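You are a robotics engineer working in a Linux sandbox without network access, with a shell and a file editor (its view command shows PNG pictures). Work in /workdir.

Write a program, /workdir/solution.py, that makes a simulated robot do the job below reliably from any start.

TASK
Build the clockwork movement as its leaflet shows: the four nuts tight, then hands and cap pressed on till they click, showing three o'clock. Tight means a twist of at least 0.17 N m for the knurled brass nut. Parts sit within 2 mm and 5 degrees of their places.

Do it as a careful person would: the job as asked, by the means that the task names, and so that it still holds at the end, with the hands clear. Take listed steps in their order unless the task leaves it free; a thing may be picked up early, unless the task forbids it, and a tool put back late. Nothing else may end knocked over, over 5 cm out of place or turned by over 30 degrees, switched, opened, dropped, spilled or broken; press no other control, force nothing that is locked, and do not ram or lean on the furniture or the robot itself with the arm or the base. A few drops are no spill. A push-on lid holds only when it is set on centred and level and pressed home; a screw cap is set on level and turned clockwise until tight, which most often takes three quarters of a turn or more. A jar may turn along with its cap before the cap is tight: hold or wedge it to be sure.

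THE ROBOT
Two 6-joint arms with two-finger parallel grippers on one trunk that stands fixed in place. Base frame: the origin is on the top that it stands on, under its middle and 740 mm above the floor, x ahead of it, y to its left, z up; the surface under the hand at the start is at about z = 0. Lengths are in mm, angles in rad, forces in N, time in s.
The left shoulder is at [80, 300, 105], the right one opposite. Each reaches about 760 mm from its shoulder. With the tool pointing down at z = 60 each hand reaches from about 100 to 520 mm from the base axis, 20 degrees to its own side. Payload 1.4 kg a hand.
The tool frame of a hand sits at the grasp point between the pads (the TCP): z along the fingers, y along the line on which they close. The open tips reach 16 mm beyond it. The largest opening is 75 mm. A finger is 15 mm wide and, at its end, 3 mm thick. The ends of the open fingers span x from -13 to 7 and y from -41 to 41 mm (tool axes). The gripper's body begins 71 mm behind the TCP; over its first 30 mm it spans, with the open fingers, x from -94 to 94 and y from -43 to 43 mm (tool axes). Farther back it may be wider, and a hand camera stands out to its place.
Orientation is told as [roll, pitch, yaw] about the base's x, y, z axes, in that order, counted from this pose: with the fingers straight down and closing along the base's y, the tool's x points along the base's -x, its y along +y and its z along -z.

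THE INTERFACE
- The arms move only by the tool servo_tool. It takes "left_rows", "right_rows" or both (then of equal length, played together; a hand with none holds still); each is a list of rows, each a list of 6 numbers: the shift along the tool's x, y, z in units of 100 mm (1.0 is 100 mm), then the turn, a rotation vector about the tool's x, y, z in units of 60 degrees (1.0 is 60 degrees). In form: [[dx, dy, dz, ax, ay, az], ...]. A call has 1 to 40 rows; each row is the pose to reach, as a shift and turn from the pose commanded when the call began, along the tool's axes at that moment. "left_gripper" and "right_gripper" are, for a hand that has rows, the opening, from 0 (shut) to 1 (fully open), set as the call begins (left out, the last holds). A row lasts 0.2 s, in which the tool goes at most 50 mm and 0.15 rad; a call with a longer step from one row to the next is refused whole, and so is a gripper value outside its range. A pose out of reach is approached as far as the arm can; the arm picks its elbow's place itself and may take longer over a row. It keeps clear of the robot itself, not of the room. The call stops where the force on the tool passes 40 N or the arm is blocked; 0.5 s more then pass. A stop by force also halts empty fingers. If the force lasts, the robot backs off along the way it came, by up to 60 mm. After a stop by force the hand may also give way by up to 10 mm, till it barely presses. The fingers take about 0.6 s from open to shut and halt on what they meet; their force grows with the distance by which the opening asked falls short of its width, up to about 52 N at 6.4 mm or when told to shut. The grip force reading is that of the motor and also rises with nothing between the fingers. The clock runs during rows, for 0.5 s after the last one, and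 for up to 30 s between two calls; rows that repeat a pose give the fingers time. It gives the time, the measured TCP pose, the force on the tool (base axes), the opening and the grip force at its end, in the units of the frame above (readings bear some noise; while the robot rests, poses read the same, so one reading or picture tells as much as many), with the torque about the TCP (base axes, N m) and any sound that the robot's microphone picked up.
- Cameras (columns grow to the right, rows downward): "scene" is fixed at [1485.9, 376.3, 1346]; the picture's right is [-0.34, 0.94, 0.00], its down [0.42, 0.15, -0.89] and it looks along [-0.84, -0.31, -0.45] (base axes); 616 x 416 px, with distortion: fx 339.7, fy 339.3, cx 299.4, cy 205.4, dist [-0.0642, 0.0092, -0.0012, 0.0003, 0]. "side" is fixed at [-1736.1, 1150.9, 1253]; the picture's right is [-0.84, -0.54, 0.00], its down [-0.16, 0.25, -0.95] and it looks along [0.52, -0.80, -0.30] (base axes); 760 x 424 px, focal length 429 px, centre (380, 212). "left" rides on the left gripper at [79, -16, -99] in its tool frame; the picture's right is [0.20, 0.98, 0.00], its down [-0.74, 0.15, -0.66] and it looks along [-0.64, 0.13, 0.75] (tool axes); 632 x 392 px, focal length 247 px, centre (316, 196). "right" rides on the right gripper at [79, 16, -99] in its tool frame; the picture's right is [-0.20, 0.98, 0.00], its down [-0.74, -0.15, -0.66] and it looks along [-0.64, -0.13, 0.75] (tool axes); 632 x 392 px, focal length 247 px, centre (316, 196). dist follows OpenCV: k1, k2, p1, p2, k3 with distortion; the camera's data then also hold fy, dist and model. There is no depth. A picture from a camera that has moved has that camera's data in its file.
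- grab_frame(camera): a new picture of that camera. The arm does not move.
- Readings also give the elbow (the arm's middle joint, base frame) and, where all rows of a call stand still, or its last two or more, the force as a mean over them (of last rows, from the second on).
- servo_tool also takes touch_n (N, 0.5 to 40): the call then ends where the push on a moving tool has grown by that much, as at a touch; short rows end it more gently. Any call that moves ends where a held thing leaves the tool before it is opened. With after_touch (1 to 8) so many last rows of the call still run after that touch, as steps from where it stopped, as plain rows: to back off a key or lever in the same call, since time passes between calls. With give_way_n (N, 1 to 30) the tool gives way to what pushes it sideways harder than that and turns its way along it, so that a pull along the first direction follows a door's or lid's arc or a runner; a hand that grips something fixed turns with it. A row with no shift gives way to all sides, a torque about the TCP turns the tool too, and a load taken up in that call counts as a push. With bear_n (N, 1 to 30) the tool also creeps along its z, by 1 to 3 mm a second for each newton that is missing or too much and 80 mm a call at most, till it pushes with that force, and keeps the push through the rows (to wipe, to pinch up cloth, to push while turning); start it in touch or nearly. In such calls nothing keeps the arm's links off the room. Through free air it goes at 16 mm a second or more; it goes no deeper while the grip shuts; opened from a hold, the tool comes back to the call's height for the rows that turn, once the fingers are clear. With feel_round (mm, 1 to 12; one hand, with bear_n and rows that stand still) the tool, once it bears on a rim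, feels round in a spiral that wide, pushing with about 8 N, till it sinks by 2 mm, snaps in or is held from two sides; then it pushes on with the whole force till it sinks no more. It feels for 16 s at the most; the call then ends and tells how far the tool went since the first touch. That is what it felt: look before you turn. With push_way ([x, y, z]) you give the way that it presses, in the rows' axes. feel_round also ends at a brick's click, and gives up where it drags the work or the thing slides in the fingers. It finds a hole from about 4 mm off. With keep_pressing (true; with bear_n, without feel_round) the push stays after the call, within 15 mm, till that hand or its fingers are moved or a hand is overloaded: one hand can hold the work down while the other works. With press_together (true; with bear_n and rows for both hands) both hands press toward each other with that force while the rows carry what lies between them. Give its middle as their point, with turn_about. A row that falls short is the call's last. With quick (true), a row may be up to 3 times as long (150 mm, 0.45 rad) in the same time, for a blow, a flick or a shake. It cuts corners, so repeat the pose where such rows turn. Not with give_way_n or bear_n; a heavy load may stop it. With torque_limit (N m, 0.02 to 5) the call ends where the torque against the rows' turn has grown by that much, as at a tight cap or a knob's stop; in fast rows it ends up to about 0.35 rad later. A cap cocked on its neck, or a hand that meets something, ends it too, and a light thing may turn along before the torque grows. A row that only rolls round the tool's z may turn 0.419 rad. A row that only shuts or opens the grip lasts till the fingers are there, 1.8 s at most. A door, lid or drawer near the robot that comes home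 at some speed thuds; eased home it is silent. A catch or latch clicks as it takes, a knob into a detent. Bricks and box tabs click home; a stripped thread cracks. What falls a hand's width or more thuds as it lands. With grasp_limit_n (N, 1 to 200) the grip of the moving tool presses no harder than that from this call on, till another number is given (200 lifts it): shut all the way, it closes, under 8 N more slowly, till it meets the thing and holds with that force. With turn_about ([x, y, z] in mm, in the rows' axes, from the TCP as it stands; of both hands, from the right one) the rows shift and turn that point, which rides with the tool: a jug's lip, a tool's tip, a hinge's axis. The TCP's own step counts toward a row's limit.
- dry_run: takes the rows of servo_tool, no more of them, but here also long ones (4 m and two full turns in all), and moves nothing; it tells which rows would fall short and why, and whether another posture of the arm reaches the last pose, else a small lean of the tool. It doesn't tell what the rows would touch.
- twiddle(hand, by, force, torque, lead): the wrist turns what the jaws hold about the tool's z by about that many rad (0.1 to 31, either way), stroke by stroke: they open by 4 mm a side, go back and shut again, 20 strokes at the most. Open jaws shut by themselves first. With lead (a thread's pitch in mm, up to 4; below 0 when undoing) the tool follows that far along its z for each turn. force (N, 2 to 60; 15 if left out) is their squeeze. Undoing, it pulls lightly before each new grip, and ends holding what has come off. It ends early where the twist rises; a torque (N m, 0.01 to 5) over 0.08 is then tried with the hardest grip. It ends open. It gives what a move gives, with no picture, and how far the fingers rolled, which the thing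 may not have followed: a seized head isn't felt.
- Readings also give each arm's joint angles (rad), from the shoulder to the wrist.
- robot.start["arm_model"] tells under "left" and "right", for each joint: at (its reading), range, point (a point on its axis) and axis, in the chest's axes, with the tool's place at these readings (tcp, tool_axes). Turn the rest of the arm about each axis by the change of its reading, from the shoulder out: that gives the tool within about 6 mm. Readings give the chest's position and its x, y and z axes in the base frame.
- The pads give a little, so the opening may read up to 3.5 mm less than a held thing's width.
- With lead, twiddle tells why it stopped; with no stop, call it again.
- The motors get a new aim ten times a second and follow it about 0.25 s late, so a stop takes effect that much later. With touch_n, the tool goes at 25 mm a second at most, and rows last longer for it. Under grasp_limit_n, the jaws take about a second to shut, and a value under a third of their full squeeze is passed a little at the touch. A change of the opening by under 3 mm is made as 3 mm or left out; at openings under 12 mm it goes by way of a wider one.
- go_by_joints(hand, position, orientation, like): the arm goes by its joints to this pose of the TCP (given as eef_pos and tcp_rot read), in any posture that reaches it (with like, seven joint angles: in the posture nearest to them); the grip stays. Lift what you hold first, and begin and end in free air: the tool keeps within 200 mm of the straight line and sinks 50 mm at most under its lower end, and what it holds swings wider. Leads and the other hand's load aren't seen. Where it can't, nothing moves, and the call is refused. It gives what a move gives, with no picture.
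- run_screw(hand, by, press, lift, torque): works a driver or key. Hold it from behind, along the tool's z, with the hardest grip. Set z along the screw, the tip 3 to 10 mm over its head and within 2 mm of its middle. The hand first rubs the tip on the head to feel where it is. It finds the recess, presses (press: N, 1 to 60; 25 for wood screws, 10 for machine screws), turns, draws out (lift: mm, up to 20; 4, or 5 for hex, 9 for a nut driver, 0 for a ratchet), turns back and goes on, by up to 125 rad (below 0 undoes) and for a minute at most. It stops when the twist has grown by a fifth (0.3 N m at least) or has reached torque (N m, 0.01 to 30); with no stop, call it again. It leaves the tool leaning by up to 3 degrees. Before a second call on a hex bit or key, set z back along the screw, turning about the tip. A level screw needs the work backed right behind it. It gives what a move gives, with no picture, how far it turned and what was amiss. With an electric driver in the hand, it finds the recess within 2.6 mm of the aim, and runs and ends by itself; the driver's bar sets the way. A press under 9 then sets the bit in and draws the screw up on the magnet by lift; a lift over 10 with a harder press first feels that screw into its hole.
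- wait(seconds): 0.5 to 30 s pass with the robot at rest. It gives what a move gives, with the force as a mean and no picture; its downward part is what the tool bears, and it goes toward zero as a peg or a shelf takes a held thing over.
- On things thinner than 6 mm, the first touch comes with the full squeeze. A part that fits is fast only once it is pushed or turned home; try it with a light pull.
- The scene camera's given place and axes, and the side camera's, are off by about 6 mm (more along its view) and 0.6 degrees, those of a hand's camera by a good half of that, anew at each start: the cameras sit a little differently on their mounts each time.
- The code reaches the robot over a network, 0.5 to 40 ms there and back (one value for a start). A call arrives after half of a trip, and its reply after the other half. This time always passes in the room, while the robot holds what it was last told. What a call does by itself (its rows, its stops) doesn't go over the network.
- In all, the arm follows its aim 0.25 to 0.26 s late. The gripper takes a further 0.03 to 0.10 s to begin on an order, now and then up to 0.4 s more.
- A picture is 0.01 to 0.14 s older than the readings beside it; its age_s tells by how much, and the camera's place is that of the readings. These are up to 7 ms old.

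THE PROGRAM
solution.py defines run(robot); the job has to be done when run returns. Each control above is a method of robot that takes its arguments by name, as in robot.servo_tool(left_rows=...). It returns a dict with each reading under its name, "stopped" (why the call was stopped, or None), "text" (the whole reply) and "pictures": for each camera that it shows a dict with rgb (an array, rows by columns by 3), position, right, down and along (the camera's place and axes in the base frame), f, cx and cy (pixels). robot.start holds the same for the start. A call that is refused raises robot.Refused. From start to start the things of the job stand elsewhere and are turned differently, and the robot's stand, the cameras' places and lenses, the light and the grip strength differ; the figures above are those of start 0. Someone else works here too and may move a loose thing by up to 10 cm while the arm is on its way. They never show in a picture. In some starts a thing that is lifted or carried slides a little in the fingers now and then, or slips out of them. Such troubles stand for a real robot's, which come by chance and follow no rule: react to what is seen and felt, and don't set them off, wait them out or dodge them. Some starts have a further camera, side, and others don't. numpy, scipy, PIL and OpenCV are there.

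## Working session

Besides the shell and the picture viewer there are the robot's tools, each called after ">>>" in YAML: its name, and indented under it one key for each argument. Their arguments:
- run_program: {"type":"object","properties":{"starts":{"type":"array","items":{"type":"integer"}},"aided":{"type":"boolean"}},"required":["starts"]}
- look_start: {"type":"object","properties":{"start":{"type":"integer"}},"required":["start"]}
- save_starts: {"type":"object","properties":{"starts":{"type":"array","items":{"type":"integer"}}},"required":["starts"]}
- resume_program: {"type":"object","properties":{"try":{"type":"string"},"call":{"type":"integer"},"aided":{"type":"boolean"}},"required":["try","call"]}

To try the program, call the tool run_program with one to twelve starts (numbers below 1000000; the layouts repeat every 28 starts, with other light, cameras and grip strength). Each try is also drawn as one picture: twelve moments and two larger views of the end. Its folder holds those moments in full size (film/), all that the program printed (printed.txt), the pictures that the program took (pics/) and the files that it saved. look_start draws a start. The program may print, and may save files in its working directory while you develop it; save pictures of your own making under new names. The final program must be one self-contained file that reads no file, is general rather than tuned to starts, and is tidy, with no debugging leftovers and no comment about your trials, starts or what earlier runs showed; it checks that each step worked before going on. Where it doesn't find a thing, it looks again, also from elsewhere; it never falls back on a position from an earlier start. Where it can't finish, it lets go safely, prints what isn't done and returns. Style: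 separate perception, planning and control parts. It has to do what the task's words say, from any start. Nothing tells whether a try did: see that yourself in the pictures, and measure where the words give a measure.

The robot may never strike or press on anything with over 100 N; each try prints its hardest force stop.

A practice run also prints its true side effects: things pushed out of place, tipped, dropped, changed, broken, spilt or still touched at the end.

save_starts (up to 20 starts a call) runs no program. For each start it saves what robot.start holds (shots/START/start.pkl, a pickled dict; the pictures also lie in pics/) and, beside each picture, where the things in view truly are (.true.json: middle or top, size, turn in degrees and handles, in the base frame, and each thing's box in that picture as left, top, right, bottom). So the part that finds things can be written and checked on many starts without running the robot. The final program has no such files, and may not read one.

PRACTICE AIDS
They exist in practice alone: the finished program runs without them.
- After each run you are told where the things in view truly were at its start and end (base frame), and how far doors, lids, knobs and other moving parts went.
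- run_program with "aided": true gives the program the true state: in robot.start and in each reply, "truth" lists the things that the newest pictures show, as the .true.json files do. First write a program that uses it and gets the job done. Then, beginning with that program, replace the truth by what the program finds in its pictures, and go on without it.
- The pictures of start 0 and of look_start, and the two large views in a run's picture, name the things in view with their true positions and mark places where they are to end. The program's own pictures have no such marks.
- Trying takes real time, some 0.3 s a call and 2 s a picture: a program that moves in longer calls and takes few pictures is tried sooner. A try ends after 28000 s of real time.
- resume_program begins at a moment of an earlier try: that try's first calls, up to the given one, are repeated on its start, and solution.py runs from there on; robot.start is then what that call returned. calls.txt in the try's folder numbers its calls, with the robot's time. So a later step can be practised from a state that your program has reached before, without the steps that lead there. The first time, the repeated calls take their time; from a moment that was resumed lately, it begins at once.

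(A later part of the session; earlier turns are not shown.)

```bash
cd /workdir/dev; cat src/45_plan* src/50_hand*
```

```text
# =============================================================================
# Planning: places, grips and routes
# =============================================================================

WHEEL_LEVEL, FRAME_LEVEL, DIAL_LEVEL = 22.3, 77.0, 80.4
NUT_LOOSE, NUT_TIGHT, NUT_GRIP_LEVEL = 86.0, 80.5, 85.8
HOUR_LEVEL, MINUTE_LEVEL, CAP_LEVEL = 91.6, 100.5, 109.0
JAW_PLAY = 15.0
PRESSED, AIMED = (HOUR_HAND, MINUTE_HAND, CAP), (ANCHOR, HOUR_HAND, MINUTE_HAND)

RAISED = np.array([0, 0.3, 1.35, 1.3, 1.57, 0])
PARK = np.array([-0.45, -0.5, 1.7, 1.45, 1.57, 0])
LOOKOUTS = {"left": [(0.35, -0.35, 1.9, 1.4, 1.45, 0.2), (0.5, -0.3, 1.85, 1.2, 1.3, 1.25),
                     (0.15, 0.2, 1.35, 1.4, 1.2, 0.65), (-0.15, -0.05, 1.75, 1.05, 1.2, 0.75)],
            "right": [(0.05, -0.3, 1.85, 1.35, 1.6, 0), (0.2, -0.4, 1.95, 1.3, 1.6, -1.45),
                      (-0.25, -0.6, 2.2, 1.0, 1.1, 1.05), (0.9, -0.1, 1.6, 1.4, 1.65, -0.15),
                      (0.55, -0.1, 1.8, 1.4, 1.2, 1.5), (0.85, 0.05, 1.7, 1.05, 1.25, 1.7)]}


@dataclass(eq=False)
class Step:
    """One step of the leaflet: how a part is held and where on the back plate it goes."""
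    kind: Kind
    holds: list          # the left hand's fingertip points and headings in the part's frame
    width: float         # of the part between the pads
    lift: float          # frees it from what it waits on
    seats: list          # its like poses on the back plate
    gates: tuple         # heights of the pin tips that it has to pass, from the top
    grip: object = None  # the grip that was last used for it
    fast: bool = False   # whether it is screwed tight or has clicked
    refits: int = 0      # how often it has been set right on its pin
    tried: list = field(default_factory=list)    # hands and poses with which it was reached for

    @property
    def entry(self):
        return self.gates[0] - self.seats[0][2, 3]

    @property
    def slack(self):
        """How high over its place the part may stay when it is only set on."""
        return 5.0 if self.kind in PRESSED else 2.0


def on_axis(height, headings=np.arange(24) * np.pi / 12):
    return [(Z * height, heading) for heading in headings]


def like_seats(kind, at, height, yaw=0.0):
    count = kind.symmetry or 8
    return [flat(*at, height, yaw + k * 2 * np.pi / count) for k in range(count)]


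def leaflet():
    steps = [Step(kind, on_axis(max(36, kind.face + 4.5)), 11.7, 32,
                  like_seats(kind, PINS[kind.name], WHEEL_LEVEL),
                  (PIN_TOP if any(PINS[kind.name]) else ARBOR_TOP,)) for kind in TRAIN]
    steps.append(Step(FRONT_PLATE, on_axis(5.2), 19.6, 25,
                      like_seats(FRONT_PLATE, (0, 0), FRAME_LEVEL), (ARBOR_TOP, STUD_TOP)))
    steps += [Step(NUT, on_axis(3.0), 23.5, 22, like_seats(NUT, STUDS[k], NUT_LOOSE), (STUD_TOP,))
              for k in (0, 3, 1, 2)]
    across_ring = [(np.r_[polar(51.8, angle), 3.5], angle + side * np.pi / 2)
                   for angle in np.radians(np.arange(15, 346, 15)) for side in (1, -1)]
    steps.append(Step(DIAL, across_ring, 19.5, 22, [flat(0, 0, DIAL_LEVEL)], (FRAME_LEVEL + 10,)))
    pointer_in_view = on_axis(2.5, np.radians([-13, -7, -2, *range(135, 226, 15)]))
    steps.append(Step(HOUR_HAND, pointer_in_view, 14.2, 22,
                      [flat(0, 0, HOUR_LEVEL, -np.pi / 2)], (ARBOR_TOP,)))
    steps.append(Step(MINUTE_HAND, pointer_in_view, 12.4, 22,
                      [flat(0, 0, MINUTE_LEVEL)], (ARBOR_TOP,)))
    steps.append(Step(CAP, on_axis(2.5), 13.0, 22, like_seats(CAP, (0, 0), CAP_LEVEL), (ARBOR_TOP,)))
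    return steps


def tool_pose(point, heading, tilt):
    """A tool with its fingertips at a point, leaning toward its heading by the tilt."""
    rotation = turn(Z * heading) @ turn(-Y * tilt) @ TOOL_DOWN
    return pose(point - rotation @ (4 * np.sin(tilt) - 1, 0, TIP), rotation)


def box(x, y, z):
    return np.array([(a, b, c) for a in x for b in y for c in z], float)


@lru_cache
def gripper_solids(side, opening):
    """The corners and the face planes of the convex pieces of a gripper and its camera."""
    pieces = [box((-94, 20), (-46, 46), (-130, -71)),
              box((20, 98), (-40, 4) if side == "left" else (-4, 40), (-124, -82)),
              box((-64, 14), (-opening / 2 - 26, opening / 2 + 26), (-71, -52))]
    for finger in (1, -1):
        tip, knee, root = finger_corners(opening, finger)
        pieces += [np.r_[tip + (0, 0, TIP - FINGER[0][0]), knee], np.r_[knee, root]]
    planes = [np.unique(ConvexHull(piece).equations.round(5), axis=0) for piece in pieces]
    return np.concatenate(pieces), planes


def clearance(hand, tools, opening, obstacles):
    """How far a gripper at these poses, with what it holds, keeps off some balls."""
    corners, planes = gripper_solids(hand.side, round(opening))
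    gaps = []
    for tool in tools:
        points = carry(inverse(tool), obstacles[:, :3])
        near = np.linalg.norm(points - (0, 0, -60), axis=1) < 150 + obstacles[:, 3]
        gap = 50.0
        for faces in planes:
            outside = (points[near] @ faces[:, :3].T + faces[:, 3]).max(1) - obstacles[near, 3]
            gap = outside.min(initial=gap)
        if hand.held:
            kind, points = hand.held.kind, carry(inverse(hand.held.local), points)
            near = np.linalg.norm(points, axis=1) < kind.bulk + 25 + obstacles[:, 3]
            gap = (kind.shape.distance(points[near]) - obstacles[near, 3]).min(initial=gap)
        gaps.append(min(gap, carry(tool, corners)[:, 2].min() + 10))
    return np.array(gaps)


def chain_of_balls(corners, radius):
    points = np.concatenate([np.linspace(a, b, 2 + int(np.linalg.norm(np.subtract(b, a)) / 25))
                             for a, b in zip(corners, corners[1:])])
    return np.c_[points, np.full(len(points), radius)]


def longest_run(flags):
    """The slice of the longest unbroken run of true values."""
    changes = np.flatnonzero(np.diff(np.r_[0, flags, 0])).reshape(-1, 2)
    return slice(*max(changes, key=np.ptp, default=(0, 0)))


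def between(postures, pace):
    """Postures along straight lines in the joints, at most this far apart."""
    return np.concatenate([np.linspace(a, b, 2 + int(np.abs(b - a).max() / pace))[1:]
                           for a, b in zip(postures, postures[1:])])


def raised(hand, joints, height):
    """A posture with the tool so much higher, leaning outward as little as it can."""
    tool = hand.linkage.tool_at(joints)
    outward = np.r_[unit(tool[:2, 3] - hand.linkage.base), 0]
    postures, margins = hand.solve([nudged(tool, np.r_[Z * height, np.cross(outward, Z) * lean])
                                    for lean in np.arange(0, 0.9, 0.07)], joints)
    return postures[np.argmax(np.minimum(margins, 0.04))]


def halfway(hand, start, end):
    """A posture between two others, with the tool on the straight line between theirs."""
    middle = (start + end) / 2
    tools = hand.linkage.tool_at([start, end, middle])
    posture, margin = hand.solve(pose(tools[:2, :3, 3].mean(0), tools[2, :3, :3]), middle)
    return posture if margin > 0.02 else middle


@dataclass
class Grip:
    hand: object
    part: Body
    tool: np.ndarray     # the tool's pose in the part's frame
    base: Body           # what takes the part; None for the table
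    seat: np.ndarray     # the part's pose on the base
    score: float
    origin: np.ndarray   # where the part waited

    def place(self):
        return self.base.frame @ self.seat if self.base else self.seat

    def offset(self):
        """The part's twist from its place."""
        return twist_between(self.place(), self.part.frame)

    def over_place(self, height, yaw=0.0):
        """The tool's pose that holds the part so high over its place, and so turned."""
        return self.place() @ flat(0, 0, height, yaw) @ inverse(self.part.local)


class Planner:
    """Finds tool poses and routes that the arms reach and that keep off other things."""

    def __init__(self, scene, hands):
        self.scene, self.hands = scene, hands
        self.fixtures = [chain_of_balls([(0, 0, 0), (0, 0, 25)], 55),
                         chain_of_balls([(0, 0, 50), (-30, 0, 400)], 32)]
        for x, y in (hand.linkage.base for hand in hands):
            self.fixtures += [chain_of_balls([(x + 5, y - 78, 40), (x + 5, y + 78, 40)], 35),
                              chain_of_balls([(x + 28, y - 92, 0), (x + 28, y + 92, 0)], 9),
                              [(x + 3, y, 105, 55)]]

    def fence_off_leaflet(self):
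        """The leaflet leans somewhere behind the kit, so the arms stay out of there."""
        points = np.concatenate([carry(part.frame, part.kind.skin) for part in self.scene.known
                                 if part.kind not in SMALL_PARTS])
        middle = self.scene.plate.frame[1, 3]
        foot = points[np.abs(points[:, 1] - middle) < 240, 0].max() + 20
        self.fixtures += [chain_of_balls([(foot + 22, y, 0), (foot + 142, y, 265)], 20)
                          for y in middle + np.arange(-225, 226, 25)]

    def obstacles(self, hand, without=()):
        """Balls (x, y, z, radius) that stand for the parts and the rest of the robot."""
        balls = [np.c_[carry(part.frame, part.kind.balls[:, :3]), part.kind.balls[:, 3]]
                 for part in self.scene.known if part not in without]
        for other in self.hands:
            if other is not hand:
                tool, joints, _ = other.linkage.chain(PARK)
                balls.append(chain_of_balls([*joints[1:], tool[:3, 3]], 45))
                balls.append(chain_of_balls(carry(tool, [(-70, 0, -95), (70, 0, -95)]), 45))
        return np.concatenate(self.fixtures + balls)

    def routes(self, hand, goal, opening):
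        """Lists of postures that lead to a goal past the things in between, the best first."""
        linkage, start = hand.linkage, hand.tool.true_joints()
        obstacles = self.obstacles(hand, [hand.held])
        ends = linkage.tool_at([start, goal])
        end_gaps = clearance(hand, ends, opening, obstacles)
        ups = [[end] + [raised(hand, end, height) for height in (20, 45, 75, 115)]
               for end in (start, goal)]
        tight = []
        for a, b, straight in sorted(np.ndindex(5, 5, 2), key=sum):
            middle = [halfway(hand, ups[0][a], ups[1][b])] * straight
            corners = [ups[0][a], *middle, ups[1][b], goal]
            tools, wanted = linkage.tool_at(between([start, *corners], 0.04)), 18.0
            for end, gap in zip(ends, end_gaps):
                aside = np.linalg.norm(tools[:, :2, 3] - end[:2, 3], axis=1)
                aside += 60 * np.linalg.norm(tools[:, :3, :3] - end[:3, :3], axis=(1, 2))
                wanted = np.minimum(wanted, gap - 2 + 0.2 * aside)
            spare = (clearance(hand, tools, opening, obstacles) - wanted).min()
            self.spare = spare  #D
            if spare >= 0:
                yield corners
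            else:
                tight.append((spare, corners))
        tight.sort(key=lambda route: -route[0])
        self.spare = tight[0][0] if tight else 0  #D
        yield from (corners for spare, corners in tight if spare > tight[0][0] - 4)

    def choose_grip(self, step, parts):
        """The best part, hand and grip for a step, or None.

        Where no grip suits both ends of the way, it is one that sets the part down
        on a free spot between the arms.
        """
        def best(base, seats):
            grips = [self.best_grip(hand, part, step, base, seats)
                     for hand in self.hands for part in parts]
            return max(filter(None, grips), key=lambda grip: grip.score, default=None)

        direct = best(self.scene.plate, step.seats)
        if step.kind.rest or direct and direct.score > 7:
            return direct
        aside = best(None, self.free_spots(step))
        return aside if aside and (not direct or aside.score > direct.score + 10) else direct

    def free_spots(self, step):
        """Poses on the table, near its middle, where the part of a step has room."""
        spots = np.array([(x, y, 4) for x in range(170, 340, 20) for y in range(-200, 20, 20)])
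        for part in self.scene.known:
            room = part.kind.shape.distance(carry(inverse(part.frame), spots))
            spots = spots[room > step.kind.radius + 24]
        spots = spots[np.argsort(np.linalg.norm(spots[:, :2] - (230, -50), axis=1))]
        yaws = [yaw_of(self.scene.plate.frame @ seat) for seat in step.seats]
        return [flat(x, y, 0, yaw + more) for x, y, _ in spots[:2] for yaw in yaws
                for more in ((-0.6, 0, 0.6) if len(yaws) == 1 else (0,))]

    def best_grip(self, hand, part, step, base, seats):
        mirror = 1 if hand.side == "left" else -1
        grips = np.array([tool_pose(point * (1, mirror, 1), heading * mirror, tilt)
                          for point, heading in step.holds for tilt in np.arange(-3, 10) * 0.08])
        places = [base.frame @ seat if base else seat for seat in seats]
        entry, obstacles = step.entry + 11 if base else step.lift, self.obstacles(hand, [part])

        def ease(frame, height, wanted):
            tools = frame @ grips[wanted]
            joints, margin = hand.solve([tools, pose(Z * height) @ tools])
            result, margin = np.full(len(grips), -np.inf), margin.min(0)
            result[wanted] = np.where(margin > 0.02, 30 * np.minimum(margin, 0.14)
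                                      - 0.8 * np.abs(joints[0, :, 5]), -np.inf)
            return result

        def room(frame, height, n):
            tools = [shifted(frame @ grips[n], Z * z) for z in np.linspace(0, height, 4)]
            gap = clearance(hand, tools, step.width + JAW_PLAY, obstacles).min()
            return min(gap, 9) + 3 * min(gap - 3, 0)

        taking = ease(part.frame, step.lift, np.ones(len(grips), bool))
        taking -= 9 * np.arccos(np.clip(-grips[:, 2, 2], -1, 1))
        for tool in (tool for other, tool in step.tried if other is hand):
            change = part.frame @ grips - tool
            near = np.linalg.norm(change[:, :3, 3], axis=1) < 20
            taking -= near * (1 + 9 * np.exp(-(change[:, :3, :3] ** 2).sum((1, 2)) / 0.15))
        if not seats or np.isinf(taking).all():
            return None
        bounds = np.array([taking + ease(place, entry, np.isfinite(taking)) for place in places])
        best, least, rooms = None, -np.inf, {}
        for k, n in zip(*np.unravel_index(np.argsort(-bounds, axis=None), bounds.shape)):
            if bounds[k, n] + 9 <= least:
                break
            if n not in rooms:
                rooms[n] = room(part.frame, step.lift, n)
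            if bounds[k, n] + rooms[n] > least:
                score = bounds[k, n] + min(rooms[n], room(places[k], entry, n))
                if score > least:
                    best, least = Grip(hand, part, grips[n], base, seats[k], score, part.frame), score
                    best.note = "%s %s room %.1f tilt %.2f score %.1f" % (hand.side, "" if base else "ASIDE", score - bounds[k, n], (n % 13 - 3) * 0.08, score)  #D
        return best

    def choose_stroke(self, part, point, opening):
        """The hand that best works round a point from above, its headings and its tilt."""
        options = []
        for hand in self.hands:
            offset = point[:2] - hand.linkage.base
            headings = np.arctan2(offset[1], offset[0]) + np.linspace(1.68, -1.68, 25)
            beneath = [part, self.scene.plate, *self.scene.of_kind(FRONT_PLATE)]
            obstacles = self.obstacles(hand, beneath)
            for tilt in np.arange(0, 0.6, 0.08):
                tools = np.array([tool_pose(point, heading, tilt) for heading in headings])
                free = hand.solve([tools, pose(Z * 10) @ tools])[1].min(0) > 0.03
                free &= clearance(hand, tools, opening, obstacles) > 4
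                run = headings[longest_run(free)]
                if len(run) and hand.solve(tool_pose(point + 26 * Z, run.mean(), tilt))[1] > 0.02:
                    options.append((len(run) - 14 * tilt, hand, run, tilt))
        return max(options, key=lambda option: option[0], default=(0, None, [], 0))[1:]
# =============================================================================
# Control: one arm with its gripper and camera
# =============================================================================

class Mishap(Exception):
    """Something went wrong that another attempt may mend."""


class Impasse(Exception):
    """The job cannot go on."""


class Hand:
    """Moves a tool to true poses. Its aim is kept as joints, in the readings' terms."""

    # Friction leaves the joints behind their aims by an amount that depends on the way
    # they came, so a precise pose is always entered from above with this run-up.
    RUN_UP = np.array([12, 0, 0, 0, 20, 20]) * 1e-3
    RUN_UP_HEIGHT = 7.0
    STIFFNESS = np.array([80.0, 80.0, 80.0, 40.0, 10.0, 10.0])   # of the joints, N m / rad

    def __init__(self, robot, side, belief):
        self.robot, self.side = robot, side
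        self.linkage = Linkage(robot.start, side)
        self.tool = Tool(belief, self.linkage)
        self.read(robot.start)
        self.lead = np.zeros(6)
        self.aim = self.tool.joints.copy()
        self.held, self.sounds = None, []
        data = robot.start["pictures"][side]
        camera = pose(data["position"], Rotation.from_matrix(
            np.c_[data["right"], data["down"], data["along"]]).as_matrix())
        mount = inverse(self.linkage.tool_at(self.tool.joints)) @ camera
        self.camera = Body(belief, None, mount, spread(3.2, 0.004), self.tool)

    def reading(self, name):
        return np.array(self.reply[f"{self.side}_{name}"])

    def read(self, reply):
        """Takes the joints from both their own readings and the tool's."""
        self.reply = reply
        rotation = Rotation.from_euler("xyz", self.reading("tcp_rot")).as_matrix() @ TOOL_DOWN
        joints = self.reading("joint angles")[Linkage.TURNING]
        tool, motion = self.linkage.motion(joints)
        excess = twist_between(tool, pose(self.reading("eef_pos"), rotation))
        gain = motion.T @ np.linalg.inv(motion @ motion.T + spread(0.15, 1e-3) / 0.5e-3 ** 2)
        self.tool.follow(joints + gain @ excess)
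        self.opening = float(self.reading("width"))

    def heard(self, *words):
        """Whether such a sound has come since the sounds were last cleared."""
        return any(word in sound for word in words for sound in self.sounds)

    @property
    def clicked(self):
        return self.heard("snap", "click")

    def call(self, control, **arguments):
        try:
            return getattr(self.robot, control)(**arguments)
        except self.robot.Refused as refusal:
            raise Mishap(f"the robot refused: {refusal}") from refusal

    def shoot(self):
        return Shot(self, self.call("grab_frame", camera=self.side)["pictures"][self.side])

    @property
    def posture(self):
        """The true joints that the arm is aimed at."""
        return self.aim - self.lead + self.tool.deviation(self.tool.loads)

    @property
    def goal(self):
        return self.linkage.tool_at(self.posture)

    def aim_for(self, posture):
        return self.tool.as_read(posture) + self.lead

    def solve(self, targets, seed=None):
        """True joints for tool poses, and how far they and the aims keep inside their ranges."""
        return self.linkage.solve(targets, seed, self.aim - self.posture)

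    def rows_for(self, aims):
        """The robot's rows; their rotation vectors grow on past half a turn."""
        tools, rows, last = self.linkage.tool_at([self.aim, *aims]), [], np.zeros(3)
        for step in inverse(tools[0]) @ tools[1:]:
            vector = rotvec(step[:3, :3])
            last = min(vector, vector - 2 * np.pi * unit(vector),
                       key=lambda way: np.linalg.norm(way - last))
            rows.append(np.r_[step[:3, 3] / 100, last * 3 / np.pi].tolist())
        return {f"{self.side}_rows": rows}

    def is_clear(self, postures):
        """Asks the robot whether the arm can go through these postures."""
        way = between([self.posture, *postures], 0.1)
        aims = [self.aim_for(posture) for posture in way[::-1 - len(way) // 40][::-1]]
        reply = self.call("dry_run", **self.rows_for(aims))
        if "fall short" in reply["text"]: log("    dry", reply["text"][-170:])  #D
        return not any("fall short" in key for key in reply)

    def play(self, aims, opening=None, **options):
        """Sends rows of aims. Tells whether they ran to their end or met a limit asked for."""
        if opening is not None:
            options[f"{self.side}_gripper"] = float(np.clip(opening / FULL_OPENING, 0, 1))
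        rows = [self.aim]
        for aim in aims:
            step = twist_between(*self.linkage.tool_at([rows[-1], aim]))
            count = 1 + int(max(np.linalg.norm(step[:3]) / 45, np.linalg.norm(step[3:]) / 0.145))
            rows += [*np.linspace(rows[-1], aim, count + 1)[1:]]
        for first in range(1, len(rows), 40):
            path = np.array([self.aim, *rows[first:first + 40]])
            self.read(self.call("servo_tool", **self.rows_for(path[1:]), **options))
            if self.reply.get("heard"):
                self.sounds.append(str(self.reply["heard"]))
            stop = self.reply["stopped"] or next((key for key in self.reply if "of reach" in key), "")
            self.aim = self.aim_after_stop(path, stop) if stop else path[-1]
            note_call(self)  #D
            if "asked" in stop:
                return False
            if stop:
                raise Mishap(stop)
        return True

    def aim_after_stop(self, path, stop):
        """After a touch the aim lies on its path, abreast of the tool; else at the tool."""
        if "row's line" not in stop:
            return self.tool.joints.copy()
        aims = np.concatenate([np.linspace(a, b, 30) for a, b in zip(path, path[1:])])
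        offsets = self.linkage.tool_at(aims)[:, :3, 3] - self.reading("eef_pos")
        return aims[np.linalg.norm(offsets, axis=1).argmin()]

    def follow(self, postures, speed=30.0, **options):
        """Goes through true postures, easing in and out; speed is in mm a row."""
        corners = np.array([self.posture, *postures])
        fine = np.concatenate([np.linspace(a, b, 12, endpoint=False)
                               for a, b in zip(corners, corners[1:])] + [corners[-1:]])
        tools = self.linkage.tool_at(fine)
        shifts = np.linalg.norm(np.diff(tools[:, :3, 3], axis=0), axis=1)
        turns = np.linalg.norm(np.diff(tools[:, :3, :3], axis=0), axis=(1, 2)) / np.sqrt(2)
        way = np.r_[0, np.cumsum(np.maximum(shifts / speed, turns / min(0.11, speed / 150)))]
        count = int(np.ceil(1.2 * way[-1])) + 1
        share = np.arange(1, count + 1) / count
        marks = (share - 0.2 * np.sin(2 * np.pi * share) / (2 * np.pi)) * way[-1]
        steps = np.transpose([np.interp(marks, way, joint) for joint in fine.T])
        return self.play([self.aim_for(step) for step in [*steps, steps[-1]]], **options)

    def line_to(self, target, speed=12.0, **options):
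        """Moves the tool straight to a true pose."""
        start = self.goal
        twist = twist_between(start, target)
        count = 1 + int(max(np.linalg.norm(twist[:3]) / 15, np.linalg.norm(twist[3:]) / 0.1))
        poses = [nudged(start, twist * k / count) for k in range(1, count + 1)]
        return self.follow(self.linkage.solve(poses, self.posture)[0], speed, **options)

    def rise(self, height, speed=12.0, **options):
        return self.line_to(shifted(self.goal, Z * height), speed, **options)

    def sweep(self, tools, pause=0, **options):
        """Goes through true poses, one a row, after a pause for the fingers."""
        aims = [self.aim_for(posture) for posture in self.linkage.solve(tools)[0]]
        return self.play([self.aim] * pause + aims, **options)

    def take_up_sag(self, share):
        self.lead += share * (self.aim - self.tool.joints - self.lead)

    def settle(self, target, probe=(0, 0, TIP), tolerance=0.6):
        """Brings a point of the tool precisely to its place in a target pose."""
        posture, above = self.linkage.solve([target, shifted(target, Z * self.RUN_UP_HEIGHT)],
                                            self.posture)[0]
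        run_up = above - posture + self.RUN_UP
        misses = []  #D
        for gain in (0.9, 0.6, 0.5, 0.5, 0.5, 0.0):
            aim = self.aim_for(posture)
            way = np.linspace(self.aim, aim + run_up, 2 + int(np.abs(aim - self.aim).max() / 0.04))
            self.play([*way[1:], *(aim + run_up * share for share in (1, 0.66, 0.33, 0, 0))])
            miss = carry(self.tool.frame, probe) - carry(target, probe)
            misses.append(miss.round(1))  #D
            if np.linalg.norm(miss[:2]) < tolerance and abs(miss[2]) < 2 * tolerance:
                break
            self.take_up_sag(gain)
        log("    settle", self.robot.n, *misses)  #D

    def press(self, probe, most, way):
        """Pushes down with a point of the tool, harder and harder, till something snaps in.

        The aim is set as far beyond the pose as each joint gives under such a push, so
        that the push is straight. It also ends at the most force (below 0: a pull) or
        after so much way.
        """
        tool, motion = self.linkage.motion(self.tool.true_joints())
        down = -(transport(tool[:3, 3], carry(tool, probe)) @ motion)[2]
        give = np.sign(most) * down / 1000 / self.STIFFNESS
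        rest, count = self.tool.joints + self.lead, len(self.sounds)
        for force in np.arange(4, abs(most) + 1, 4):
            self.play([rest + give * (force - less) for less in (2.5, 1, 0, 0)])
            log("    push", self.robot.n, force, tw(twist_between(tool, self.tool.frame)), self.reading("contact_force"), self.opening)  #D
            if len(self.sounds) > count or abs(tool[2, 3] - self.tool.frame[2, 3]) > way:
                break
        for share in (0.3, 0.0):
            eased = self.tool.joints + self.lead + give * force * share
            self.play(np.linspace(self.aim, eased, 4)[1:])

    def grip(self, opening, rows=3, **options):
        return self.play([self.aim] * rows, opening, **options)
```

```bash
cd /workdir/dev; cat src/15_parts* src/20_fit*; cat hook.py x1.py x2.py sec.sh
```

```text
# The kit. Each part's frame lies under its middle hole as it is to be fitted:
# x toward XII, z up. Heights of places are counted from the table.

PLATE_TOP, PIN_TOP, ARBOR_TOP = 21.0, 74.0, 118.0
PILLAR_TOP, STUD_TOP, FRAME_THICKNESS = 76.3, 93.0, 3.0
PINS = {"great wheel": (-48.8, 0), "minute wheel": (0, 0), "small wheel": (27.7, 27.25),
        "escape wheel": (48, 0), "anchor": (82, 0)}
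STUDS = rectangle(80, 52)
TUBE_RADIUS, TUBE_LENGTH = 6.3, 54.0


def back_plate_shape():
    shape = Shape(5.0)
    shape.outline(rectangle(108, 78), foot=0.5)
    shape.outline(rectangle(107, 76.6), top=17.5)
    shape.outline(rectangle(96, 65), top=PLATE_TOP)
    shape.block((108, 78), 0, 16.5)
    shape.block((96, 65), 10, PLATE_TOP)
    shape.step = 3.5
    for at in PINS.values():
        top = ARBOR_TOP if at == (0, 0) else PIN_TOP
        shape.rod([(PLATE_TOP + 1, 2.4), (top - 4, 2.4), (top - 1, 1.5)], at)
    for at in STUDS:
        shape.rod([(PLATE_TOP, 7.8), (39.6, 4.1), (48.3, 6.9), (60.9, 4.2), (PILLAR_TOP, 8)], at)
        shape.circle(7.8, PLATE_TOP, -Z, at)
        shape.circle(8, PILLAR_TOP, Z, at)
        shape.cylinder(2.6, PILLAR_TOP, STUD_TOP, at)
    return shape


def tube_shape(bare_from, bare_to):
    """The steel tube of a wheel or the anchor, covered between these heights."""
    shape = Shape(2.0)
    shape.rod([(0, TUBE_RADIUS), (bare_to, TUBE_RADIUS)])
    shape.rod([(bare_from, TUBE_RADIUS), (TUBE_LENGTH - 0.5, TUBE_RADIUS)])
    shape.circle(TUBE_RADIUS, 0, -Z)
    shape.circle(TUBE_RADIUS - 0.2, TUBE_LENGTH)
    shape.circle(2.45, TUBE_LENGTH, hole=True)
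    shape.drum(TUBE_RADIUS, 0, TUBE_LENGTH)
    return shape


def wheel_shape(spokes, inner, outer, top, barrel=0.0):
    shape = tube_shape(top + 4, max(top - 16, 2))
    collar, half_spoke = 9.5, 2.1
    shape.circle(collar, top + 0.9)
    shape.drum(collar, top - 3, top + 1)
    shape.drum(barrel, 0, top - 4)
    shape.ring(inner, outer, top - 3, top)
    shape.step = 3.0
    shape.circle(outer, top)
    for first in np.arange(spokes) * 2 * np.pi / spokes - np.pi / 2:
        def arc(radius, count):
            inset = np.arcsin(half_spoke / radius)
            return polar(radius, first + np.linspace(inset, 2 * np.pi / spokes - inset, count))
        window = [arc(collar, 2)[0], *arc(inner, 8), arc(collar, 2)[1]]
        for a, b in zip(window, window[1:]):
            shape.line((*a, top), (*b, top), Z, Z)
        shape.bar(polar(8, first), polar(inner, first), 2 * half_spoke, top - 3, top)
    return shape


def anchor_shape():
    foot, top = 32.5, 36.9
    shape = tube_shape(top, foot)
    arm = [(2, 6.9), (-9.1, 28), (-23.6, 25.6), (-29.6, 21.2), (-12.7, 22.7), (-3.6, 5.5)]
    for side in (1, -1):
        shape.outline([(x, side * y) for x, y in arm][::side], top, foot)
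        shape.bar((-0.5, side * 5), (-10.5, side * 25.3), 4.8, foot, top)
        shape.bar((-10.5, side * 25.3), (-26, side * 23), 4, foot, top)
    return shape


def front_plate_shape():
    shape, top = Shape(4.5), FRAME_THICKNESS
    for side in (1, -1):
        shape.outline(rectangle(89, 8, (0, side * 52)), top, 0)
        shape.block((89, 8), 0, top, (0, side * 52))
        shape.block((7, 44), 0, top, (side * 80, 0))
        for z, face in ((top, Z), (0, -Z)):
            shape.line((side * 87, -44, z), (side * 87, 44, z), X * side, face)
            for half in (1, -1):
                shape.line((side * 73, half * 5, z), (side * 73, half * 44, z), -X * side, face)
                shape.line((side * 6, half * 9, z), (side * 6, half * 44, z), X * side, face)
                shape.line((side * 9, half * 5, z), (side * 73, half * 5, z), Y * half, face)
        shape.rod([(top, 2), (10, 2)], (0, side * 52))
    shape.block((73, 5), 0, top)
    shape.block((6, 44), 0, top)
    for at in STUDS:
        shape.circle(3.3, top, Z, at, hole=True)
    shape.step = 2.5
    shape.cylinder(10.2, top, 13.8, bore=2.55)
    return shape


def dial_shape():
    inner, outer, foot, top = 41.6, 62.0, 8.5, 11.0
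    shape = Shape(5.0)
    shape.circle(outer, top)
    shape.circle(outer, foot, -Z)
    shape.circle(inner, top, hole=True)
    shape.ring(inner, outer, foot, top, pieces=20)
    shape.step = 1.2
    for side in (1, -1):
        shape.line((62.5, side * 7.4, 10.6), (71, side * 0.8, 10.6), Z, Z)
        shape.drum(5.4, 0, foot, (0, side * 52))
        shape.drum(3.5, 0, foot, (side * 52, 0))
    return shape


def hand_shape(hub, neck, widest, half_width, length):
    shape, level = Shape(1.5), 2.0
    shape.cylinder(hub, 0, 8, bore=2.25)
    side = [(hub, 1.6), (neck, 1.7), (widest, half_width), (length, 0.2)]
    for a, b in zip(side, side[1:]):
        for sign in (1, -1):
            shape.line((a[0], sign * a[1], level), (b[0], sign * b[1], level), Z, Z)
    shape.bar((0, 0), (length - 3, 0), 3.2, level - 1, level)
    shape.bar((widest - 2, 0), (widest + 4, 0), 1.4 * half_width, level - 1, level)
    return shape


def nut_shape():
    shape = Shape(1.5)
    shape.cylinder(12.1, 3.2, 13, bore=2.9)
    return shape


def cap_shape():
    shape = Shape(1.2)
    shape.rod([(0, 6.75), (8.8, 6.75), (10.1, 6.45)])
    shape.circle(6.75, 0, -Z)
    shape.circle(6.45, 10.1)
    return shape


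@dataclass(eq=False)
class Kind:
    name: str
    shape: Shape
    colour: str
    face: float          # height of the face by which it is found
    rest: float          # height at which it waits
    symmetry: int        # like positions in a turn; 0 for a round part

    def __post_init__(self):
        self.skin = self.shape.edges[::max(1, len(self.shape.edges) // 70), :3]
        self.radius = np.linalg.norm(self.shape.edges[:, :2], axis=1).max()
        self.height = max(self.shape.drums[:, 4].max(), self.shape.edges[:, 2].max())
        self.bulk = np.hypot(self.radius, self.height)
        balls = np.r_[self.shape.rods[:, :4], self.shape.edges[:, :4] * [1, 1, 1, 0]]
        self.balls = balls[np.unique(np.rint(balls / 3.5), axis=0, return_index=True)[1]]


BACK_PLATE = Kind("back plate", back_plate_shape(), "brass", PLATE_TOP, 0, 1)
WHEELS = [Kind("great wheel", wheel_shape(6, 35, 40.2, 15, barrel=19), "brass", 15, 10, 6),
          Kind("minute wheel", wheel_shape(5, 25, 30.2, 22), "brass", 22, 10, 5),
          Kind("small wheel", wheel_shape(4, 20, 25.2, 29), "brass", 29, 10, 4),
          Kind("escape wheel", wheel_shape(3, 14, 17.6, 36), "brass", 36, 10, 3)]
ANCHOR = Kind("anchor", anchor_shape(), "blue", 36.9, 10, 1)
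FRONT_PLATE = Kind("front plate", front_plate_shape(), "brass", FRAME_THICKNESS, 14, 2)
DIAL = Kind("dial", dial_shape(), "white", 11, 0, 1)
NUT = Kind("nut", nut_shape(), "brass", 13, 0, 0)
HOUR_HAND = Kind("hour hand", hand_shape(7.8, 26, 30, 5.8, 41.3), "blue", 2, 0, 1)
MINUTE_HAND = Kind("minute hand", hand_shape(6.8, 43.5, 47, 3.1, 58.5), "blue", 2, 0, 1)
CAP = Kind("cap", cap_shape(), "brass", 10, 0, 0)
TRAIN, SMALL_PARTS = [*WHEELS, ANCHOR], [MINUTE_HAND, HOUR_HAND, NUT, NUT, NUT, NUT, CAP]
KIT = [BACK_PLATE, FRONT_PLATE, DIAL, *TRAIN, *SMALL_PARTS]
LOOKALIKES = {HOUR_HAND: MINUTE_HAND, MINUTE_HAND: HOUR_HAND, CAP: NUT, NUT: CAP}

# The gripper in its tool frame. A finger's sections, from the tip: z, x of the side
# toward the camera, x of the far side, and y of its two faces from half the opening.
FINGER = [(14.3, 6.2, -5.6, 0.0, 2.5), (-12.5, 6.2, -29.0, 0.6, 7.3), (-48.0, 6.2, -61.0, 3.0, 22.1)]
FULL_OPENING, TIP = 75.0, 15.5


def finger_corners(opening, side):
    """Per section: the inner and outer corner toward the camera, then the far ones."""
    return np.array([[(x, side * (opening / 2 + y), z)
                      for x, y in ((near, inner), (near, outer), (far, inner + 3), (far, inner))]
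                     for z, near, far, inner, outer in FINGER])


def open_fingers_shape(opening):
    shape = Shape(2.0)
    for side in (1, -1):
        tip, knee, root = finger_corners(opening, side)
        for a, b in ((tip[0], tip[1]), (tip[0], tip[3]), (tip[1], knee[1]), (tip[3], knee[3]),
                     (knee[1], root[1]), (knee[3], (knee[3] + root[3]) / 2)):
            shape.line(a, b, X, X)
    return shape


def gripper_hulls(opening):
    """Convex pieces of the gripper that its own camera sees."""
    hulls = [np.array([(x, y, z) for x in (-40, 14) for z in (-56, -95)
                       for y in np.array([-1, 1]) * max(opening / 2 + 26, 33)])]
    for side in (1, -1):
        tip, knee, root = finger_corners(opening, side)
        hulls += [np.r_[tip, knee], np.r_[knee, root], np.r_[root, root + (0, side * 3, -14)]]
    return hulls
# =============================================================================
# Perception: fitting a shape to a picture
# =============================================================================

ORIENTATIONS = 8


class Picture:
    """A hand camera's picture with its colour edges, sorted by their direction."""

    def __init__(self, data):
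        self.focal, self.centre = data["f"], np.array([data["cx"], data["cy"]]) - 0.5
        self.rgb = np.ascontiguousarray(data["rgb"][..., :3])
        if "dist" in data:
            def lens(focal_y):
                return np.array([[self.focal, 0, self.centre[0]],
                                 [0, focal_y, self.centre[1]], [0, 0, 1]])
            self.rgb = cv2.undistort(self.rgb, lens(data["fy"]), np.array(data["dist"]),
                                     None, lens(self.focal))
        self.height, self.width = self.rgb.shape[:2]
        self.lab = cv2.cvtColor(self.rgb.astype(np.float32) / 255, cv2.COLOR_RGB2LAB)
        smooth = cv2.GaussianBlur(self.lab * np.float32([1, 1.2, 1.2]), (0, 0), 0.6)
        self.slope_x = cv2.Scharr(smooth, cv2.CV_32F, 1, 0) / 32
        self.slope_y = cv2.Scharr(smooth, cv2.CV_32F, 0, 1) / 32
        self.blind = np.zeros((self.height, self.width), np.uint8)
        self.evidence_maps = {}

    def project(self, points):
        depth = np.maximum(points[..., 2:], 1.0)
        return points[..., :2] / depth * self.focal + self.centre

    def sees(self, pixels, margin=4):
        column, row = np.moveaxis(np.rint(pixels).astype(int), -1, 0)
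        inside = ((column >= margin) & (column < self.width - margin)
                  & (row >= margin) & (row < self.height - margin))
        return inside & (self.blind[row * inside, column * inside] == 0)

    def read(self, image, pixels):
        grid = np.asarray(pixels, np.float32)
        values = cv2.remap(image, grid.reshape(len(grid), -1, 2), None, cv2.INTER_CUBIC,
                           borderMode=cv2.BORDER_REPLICATE)
        return values.reshape(grid.shape[:-1] + image.shape[2:])

    @staticmethod
    def edge_strength(slope_x, slope_y, nx, ny):
        """Colour change across an edge, less part of the change along it."""
        across = np.linalg.norm(slope_x * nx + slope_y * ny, axis=-1)
        along = np.linalg.norm(slope_y * nx - slope_x * ny, axis=-1)
        return np.maximum(across - 0.8 * along, 0)

    def evidence(self, pixels, normals, blur):
        """How well edges with these normals are borne out within about `blur` pixels."""
        if blur not in self.evidence_maps:
            maps = []
            for angle in np.arange(ORIENTATIONS) * np.pi / ORIENTATIONS:
                strength = self.edge_strength(self.slope_x, self.slope_y,
                                              np.float32(np.cos(angle)), np.float32(np.sin(angle)))
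                level = strength ** 2 / (strength ** 2 + 9)
                size = 2 * (blur // 2) + 1
                level = cv2.dilate(level, np.ones((size, size)))
                maps.append(cv2.GaussianBlur(level, (0, 0), 0.6 * blur))
            maps = np.array(maps)
            maps -= 0.5 * maps.mean(0)
            self.evidence_maps[blur] = maps
        angle = np.arctan2(normals[..., 1], normals[..., 0])
        layer = np.rint(angle * ORIENTATIONS / np.pi).astype(int) % ORIENTATIONS
        column, row = np.moveaxis(np.rint(pixels).astype(int), -1, 0)
        return self.evidence_maps[blur][layer, row.clip(0, self.height - 1),
                                        column.clip(0, self.width - 1)]

    def edges_near(self, pixels, normals, reach):
        """Offsets along the normals, and strengths, of the edges near some pixels."""
        offsets = np.arange(-reach, reach + 0.1, 0.5)
        grid = pixels[:, None] + offsets[:, None] * normals[:, None]
        sideways = (normals[:, ::-1] * [-1, 1])[:, None]
        slopes = [sum(self.read(image, grid + k * sideways) for k in (-1, 0, 1)) / 3
                  for image in (self.slope_x, self.slope_y)]
        strength = self.edge_strength(*slopes, normals[:, :1, None], normals[:, 1:, None])
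        before, here, after = strength[:, :-2], strength[:, 1:-1], strength[:, 2:]
        peak = (here > before) & (here >= after)
        fine = 0.25 * (after - before) / np.maximum(2 * here - before - after, 1e-6)
        return offsets[1:-1] + fine * peak, peak * here ** 2 / (here ** 2 + 4)


@dataclass
class Outline:
    """The visible edge points of a shape at one pose, as a picture shows them."""
    pixels: np.ndarray
    normals: np.ndarray
    motion: np.ndarray   # change of each pixel with the shape's twist


@dataclass
class Fit:
    """A shape's fitted pose, and its twist from the expected one as the filter takes it."""
    frame: np.ndarray
    information: np.ndarray
    pull: np.ndarray     # information times twist
    support: float       # share of the visible edge points that the picture bears out
    count: int

    def blur(self, noise):
        damping = np.linalg.inv(np.eye(6) + self.information @ noise)
        self.information, self.pull = damping @ self.information, damping @ self.pull

    def surprise(self, doubt):
        """The squared distance from the expectation, in standard deviations."""
        information = self.information + np.linalg.inv(spread(30, 0.3))
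        twist = np.linalg.solve(information, self.pull)
        return twist @ np.linalg.solve(np.eye(6) + information @ doubt, self.pull)


def visible_points(picture, camera, shape, frame, others):
    eye = carry(inverse(frame), camera[:3, 3])
    local, tangents = shape.contours(eye)
    points, tangents = carry(frame, local), tangents @ frame[:3, :3].T
    seen = carry(inverse(camera), points)
    keep = (seen[:, 2] > 25) & picture.sees(picture.project(seen))
    keep[keep] = ~shape.hides(local[keep], eye, -0.6)
    for other, other_frame in others:
        back = inverse(other_frame)
        keep[keep] = ~other.hides(carry(back, points[keep]), carry(back, camera[:3, 3]), -0.1)
    return points[keep], tangents[keep]


def trace(picture, camera, shape, frame, others=()):
    points, tangents = visible_points(picture, camera, shape, frame, others)
    seen = carry(inverse(camera), points)
    lens = np.zeros((len(seen), 2, 3))
    lens[:, 0, 0] = lens[:, 1, 1] = 1
    lens[:, :, 2] = -seen[:, :2] / seen[:, 2:]
    lens = (lens * picture.focal / seen[:, 2:, None]) @ camera[:3, :3].T
    along = unit(np.einsum("nij,nj->ni", lens, tangents))
    swing = np.cross((points - frame[:3, 3])[:, None], lens)
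    return Outline(picture.project(seen), along[:, ::-1] * [1, -1],
                   np.concatenate([lens, swing], axis=2))


def rough_twist(picture, outline, covariance, reach):
    """The twist under the prior that best lays an outline on edges, by random search."""
    rng = np.random.default_rng(0)
    some = rng.permutation(len(outline.pixels))[:260]
    pixels, normals, motion = outline.pixels[some], outline.normals[some], outline.motion[some]
    gram = np.einsum("nij,nik->jk", motion, motion) / len(some)
    prior = np.linalg.inv(covariance)
    scatter = np.linalg.inv(prior + gram / reach ** 2)
    best = np.zeros((1, 6))
    while True:
        size = np.sqrt(np.trace(gram @ scatter))
        blur = 1 if size < 3.5 else 2 if size < 7 else 4
        draws = rng.standard_normal((900, 6)) @ np.linalg.cholesky(scatter).T
        twists = np.r_[best, best[np.arange(900) % len(best)] + draws]
        moved = pixels + np.einsum("nij,kj->kni", motion, twists)
        score = 60 * picture.evidence(moved, normals, blur).mean(1)
        score -= 0.5 * np.einsum("ki,ij,kj->k", twists, prior, twists)
        best = twists[np.argsort(-score)[:12]]
        if size < 1.5:
            return best[0]
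        scatter = np.linalg.inv(2 * np.linalg.inv(scatter) + 2 * gram / size ** 2)


def fit_shape(picture, camera, shape, frame, covariance, others=(), reach=10.0):
    """Refines a shape's pose, known to this covariance, on a picture's edges."""
    outline = trace(picture, camera, shape, frame, others)
    if len(outline.pixels) < 10:
        return Fit(frame, np.zeros((6, 6)), np.zeros(6), 0.0, 0)
    prior = np.linalg.inv(covariance)
    fitted = nudged(frame, rough_twist(picture, outline, covariance, reach))
    for blur in (1.5, 1.0, 0.7, 0.6):
        outline = trace(picture, camera, shape, fitted, others)
        count = len(outline.pixels)
        if count < 10:
            return Fit(frame, np.zeros((6, 6)), np.zeros(6), 0.0, 0)
        offsets, strengths = picture.edges_near(outline.pixels, outline.normals, 2 + 1.5 * blur)
        slope = np.einsum("ni,nij->nj", outline.normals, outline.motion)
        trust = 1 / (0.4 ** 2 * (1 + count / 40))
        drift, step = twist_between(frame, fitted), np.zeros(6)
        for _ in range(6):
            match = strengths * np.exp(-0.5 * ((offsets - (slope @ step)[:, None]) / blur) ** 2)
            total = match.sum(1)
            weight = trust * total / (total + 0.25)
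            target = (match * offsets).sum(1) / (total + 1e-9)
            information = slope.T @ (weight[:, None] * slope)
            pull = slope.T @ (weight * target) + information @ drift
            step = np.linalg.solve(information + prior, pull) - drift
        fitted = nudged(fitted, step)
    return Fit(fitted, information, pull, float(match.max(1).mean()), count)


def dial_face(picture, camera, frame, angles):
    """The colours of the band of numerals at these angles, and whether they are in view."""
    radii = np.linspace(46.5, 54.5, 9)
    level = radii[:, None] * polar(1, angles)[..., None, :]
    points = np.concatenate([level, np.full(level.shape[:-1] + (1,), 11.0)], -1)
    pixels = picture.project(carry(inverse(camera) @ frame, points))
    return picture.read(picture.lab, pixels).mean(-2), picture.sees(pixels).all(-1)


def angle_of_twelve(picture, camera, frame):
    """Where the dial's red numeral lies from its assumed place, or None."""
    angles = np.radians(np.arange(-180, 180, 2))
    colours, seen = dial_face(picture, camera, frame, angles)
    if seen.sum() < 40:
        return None
    redness = (colours[:, 1] - np.median(colours[seen, 1])) * seen
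    redness = sum(np.roll(redness, k) for k in range(-2, 3)) / 5
    return angles[redness.argmax()] if redness.max() > 6 else None


def turn_of_numerals(picture, camera, frame):
    """The dial's small turn from its assumed yaw, and from how many numerals."""
    window, offset, count = np.radians(np.arange(-10, 10.1, 0.5)), 0.0, 0
    for _ in range(3):
        angles = offset + np.arange(12)[:, None] * np.pi / 6 + window
        colours, seen = dial_face(picture, camera, frame, angles)
        light = colours[seen.all(1), :, 0]
        paper = np.linspace(light[:, :5].max(1), light[:, -5:].max(1), len(window), axis=1)
        ink = np.maximum(paper - light - 1.5, 0)
        ink = ink[ink.max(1, initial=0) > 3]
        count = len(ink)
        if count < 3:
            return 0.0, 0
        offset += np.median(ink @ window / ink.sum(1))
    return offset, count



# ---------------------------------------------------------------- development harness
import pickle, time, sys, glob, traceback
np.set_printoptions(precision=2, suppress=True, linewidth=220)
class Spy:
    def __init__(s, robot, n=0):
        s._r = robot; s.start = robot.start; s.Refused = robot.Refused; s.n = n; s.log = []
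    def __getattr__(s, name):
        f = getattr(s._r, name)
        def call(**kw):
            r = f(**kw); s.n += 1
            s.log.append((s.n, name, kw, {k: v for k, v in r.items() if k != 'pictures'}))
            return r
        return call
class _P(pickle.Pickler):
    def persistent_id(s, o):
        if isinstance(o, Spy): return ('robot', '')
        if isinstance(o, Kind): return ('kind', o.name)
        if isinstance(o, (Shot,)): return ('none', '')
        if isinstance(o, dict) and 'pictures' in o: return ('reply', {k: v for k, v in o.items() if k != 'pictures'})
        if isinstance(o, type) and globals().get(o.__name__) is o and o.__module__ == Kind.__module__: return ('class', o.__name__)
def _new(c): return object.__new__(c)
def _red(s, o):
    if type(o).__module__ == Kind.__module__ and hasattr(o, '__dict__') and not isinstance(o, type): return (object.__new__, (type(o),), o.__dict__)
    return NotImplemented
_P.reducer_override = _red
def save_state(job, name):
    with open('ck_%s.pkl' % name, 'wb') as f: _P(f).dump((job.robot.n, job))
    log('CKPT', name, 'call', job.robot.n)
def load_state(path, robot):
    spy = Spy(robot) if robot else None
    class U(pickle.Unpickler):
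        def persistent_load(s, p):
            return {'robot': lambda: spy, 'kind': lambda: [k for k in KIT if k.name == p[1]][0], 'none': lambda: None, 'reply': lambda: p[1], 'class': lambda: globals()[p[1]]}[p[0]]()
    n, job = U(open(path, 'rb')).load()
    if spy: spy.n = n
    return job
_LOG = []
def log(*a):
    _LOG.append(' '.join(str(x) for x in a))
    with open('log.txt', 'a') as f: f.write(_LOG[-1] + '\n')
def short(p): return "".join(w[:3] for w in p.kind.name.split())
def tw(t): return '[%5.1f %5.1f %5.1f |%5.1f %5.1f %5.1f]' % (*t[:3], *np.degrees(t[3:]))
def overlay_shot(scene, shot, name):
    im = cv2.resize(shot.picture.rgb, None, fx=2, fy=2, interpolation=cv2.INTER_CUBIC); cam = shot.hand.camera.frame
    for k, p in enumerate(scene.known):
        o = trace(shot.picture, cam, p.kind.shape, p.frame, [(q.kind.shape, q.frame) for q in scene.known if q is not p and np.linalg.norm(q.frame[:3, 3] - p.frame[:3, 3]) < q.kind.bulk + p.kind.bulk + 50])
        for x, y in np.rint(o.pixels * 2 + 0.5).astype(int): im[y, x] = im[y, x - 1] = im[y - 1, x] = [(0, 255, 255), (255, 0, 255), (0, 255, 0), (255, 0, 0)][scene.parts.index(p) % 4]
    cv2.imwrite(name + '.jpg', im[::-1, ::-1, ::-1], [cv2.IMWRITE_JPEG_QUALITY, 92])
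def finish(job):
    pickle.dump(job.robot.log, open('calls.pkl', 'wb'))
KEYS = ['stopped', 'text', 'time_s', 'chest position', 'chest axes', 'head pan, tilt', 'taken', 'pictures', 'arm_model', 'truth']
def extras(reply): return [(k, v) for k, v in reply.items() if k not in KEYS and k[:4] not in ('left', 'righ', 'stop')]
_LAG = []
def note_call(hand):
    _LAG.append((hand.side, hand.aim.copy(), hand.tool.joints.copy(), hand.reading('contact_force'), hand.reading('moment'), hand.reply['stopped']))
    e = extras(hand.reply)
    if e or (hand.reply['stopped'] and 'torque grew' not in hand.reply['stopped']): log('      ! call', hand.robot.n, hand.reply['stopped'], e)
_PRE = [None]; _TRUE = {}
def note_before(job, shot):
    import io
    f = io.BytesIO(); _P(f).dump((job.robot.n, job)); _PRE[0] = f.getvalue()
def note_look(job, shot, msg, keep):
    n = job.robot.n
    held = shot.hand.held
    if held is not None:
        g = [s.grip for s in job.steps if s.grip and s.grip.part is held][-1]
        msg = ['held ' + tw(twist_between(inverse(g.tool), held.local))] + msg
    log('    look', n, shot.hand.side, '|'.join(msg))
    overlay_shot(job.scene, shot, 'o%03d' % n)
    if keep:
        open('pre%03d.pkl' % n, 'wb').write(_PRE[0]); cv2.imwrite('raw%03d_%s.png' % (n, shot.hand.side), shot.picture.rgb[..., ::-1])
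    T = job.robot.log[-1][3].get('truth')
    if T:
        T = T['things'] if isinstance(T, dict) else T
        ch = []
        for t in T:
            v = (*t['centre'], t['yaw'], t['tilt']); old = _TRUE.setdefault(t['name'], [])
            if 'brass nut' in t['name']: v = (*v[:3], 0, v[4])
            if 'wick' in t['name']: continue
            if old and not any(np.abs(np.subtract(v, o)).max() < 2.5 for o in (old if 'brass nut' in t['name'] else old[-1:])): ch.append('%s %s' % (t['name'].split()[-2][:5] + t['name'].split()[-1][:2], [int(x) for x in v])); old.append(v)
            if not old or ('brass nut' in t['name'] and n < 30): old.append(v)
        if ch: log('      true:', *ch)
def report(job, tag, g):
    h = g.hand
    log('   ', tag, job.robot.n, 't %.0f' % h.reply['time_s'], tw(g.offset()), 'F', h.reading('contact_force'), 'w', h.opening)
def finish(job):
    pickle.dump(job.robot.log, open('calls.pkl', 'wb'))
def steps_from(job, first, last=99):
    try:
        for k, step in enumerate(job.steps):
            if first <= k <= last:
                job.carry_out(step); save_state(job, 's%d' % k)
        job.park(); log('FINISHED', [s.fast for s in job.steps[6:]])
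    except Exception: log(traceback.format_exc())
    finally: finish(job)
def run(robot):
    job = Job(Spy(robot))
    try: job.build()
    except Exception: log(traceback.format_exc())
    finally: finish(job)
def run(robot):
    job = load_state('/workdir/runs/026_start108/ck_s10.pkl', robot)
    for h in job.hands: h.sounds = []
    for a, b in zip(job.steps[11:], leaflet()[11:]): a.holds = b.holds
    steps_from(job, 11)
#!/bin/bash
# sec.sh run from-regex n-lines
awk -v r="$2" '$0~r{p=1} p' /workdir/runs/$1*/log.txt | grep -v CKPT | sed -e 's/|[!]*\(nut\|dia\|anc\|fropla\|[a-z]*whe\) [0-9.]*\/[0-9]*\/[0-9]*//g' -e 's/  */ /g' -e 's/\[ /[/g' | cut -c1-${4:-150} | head -$3
```

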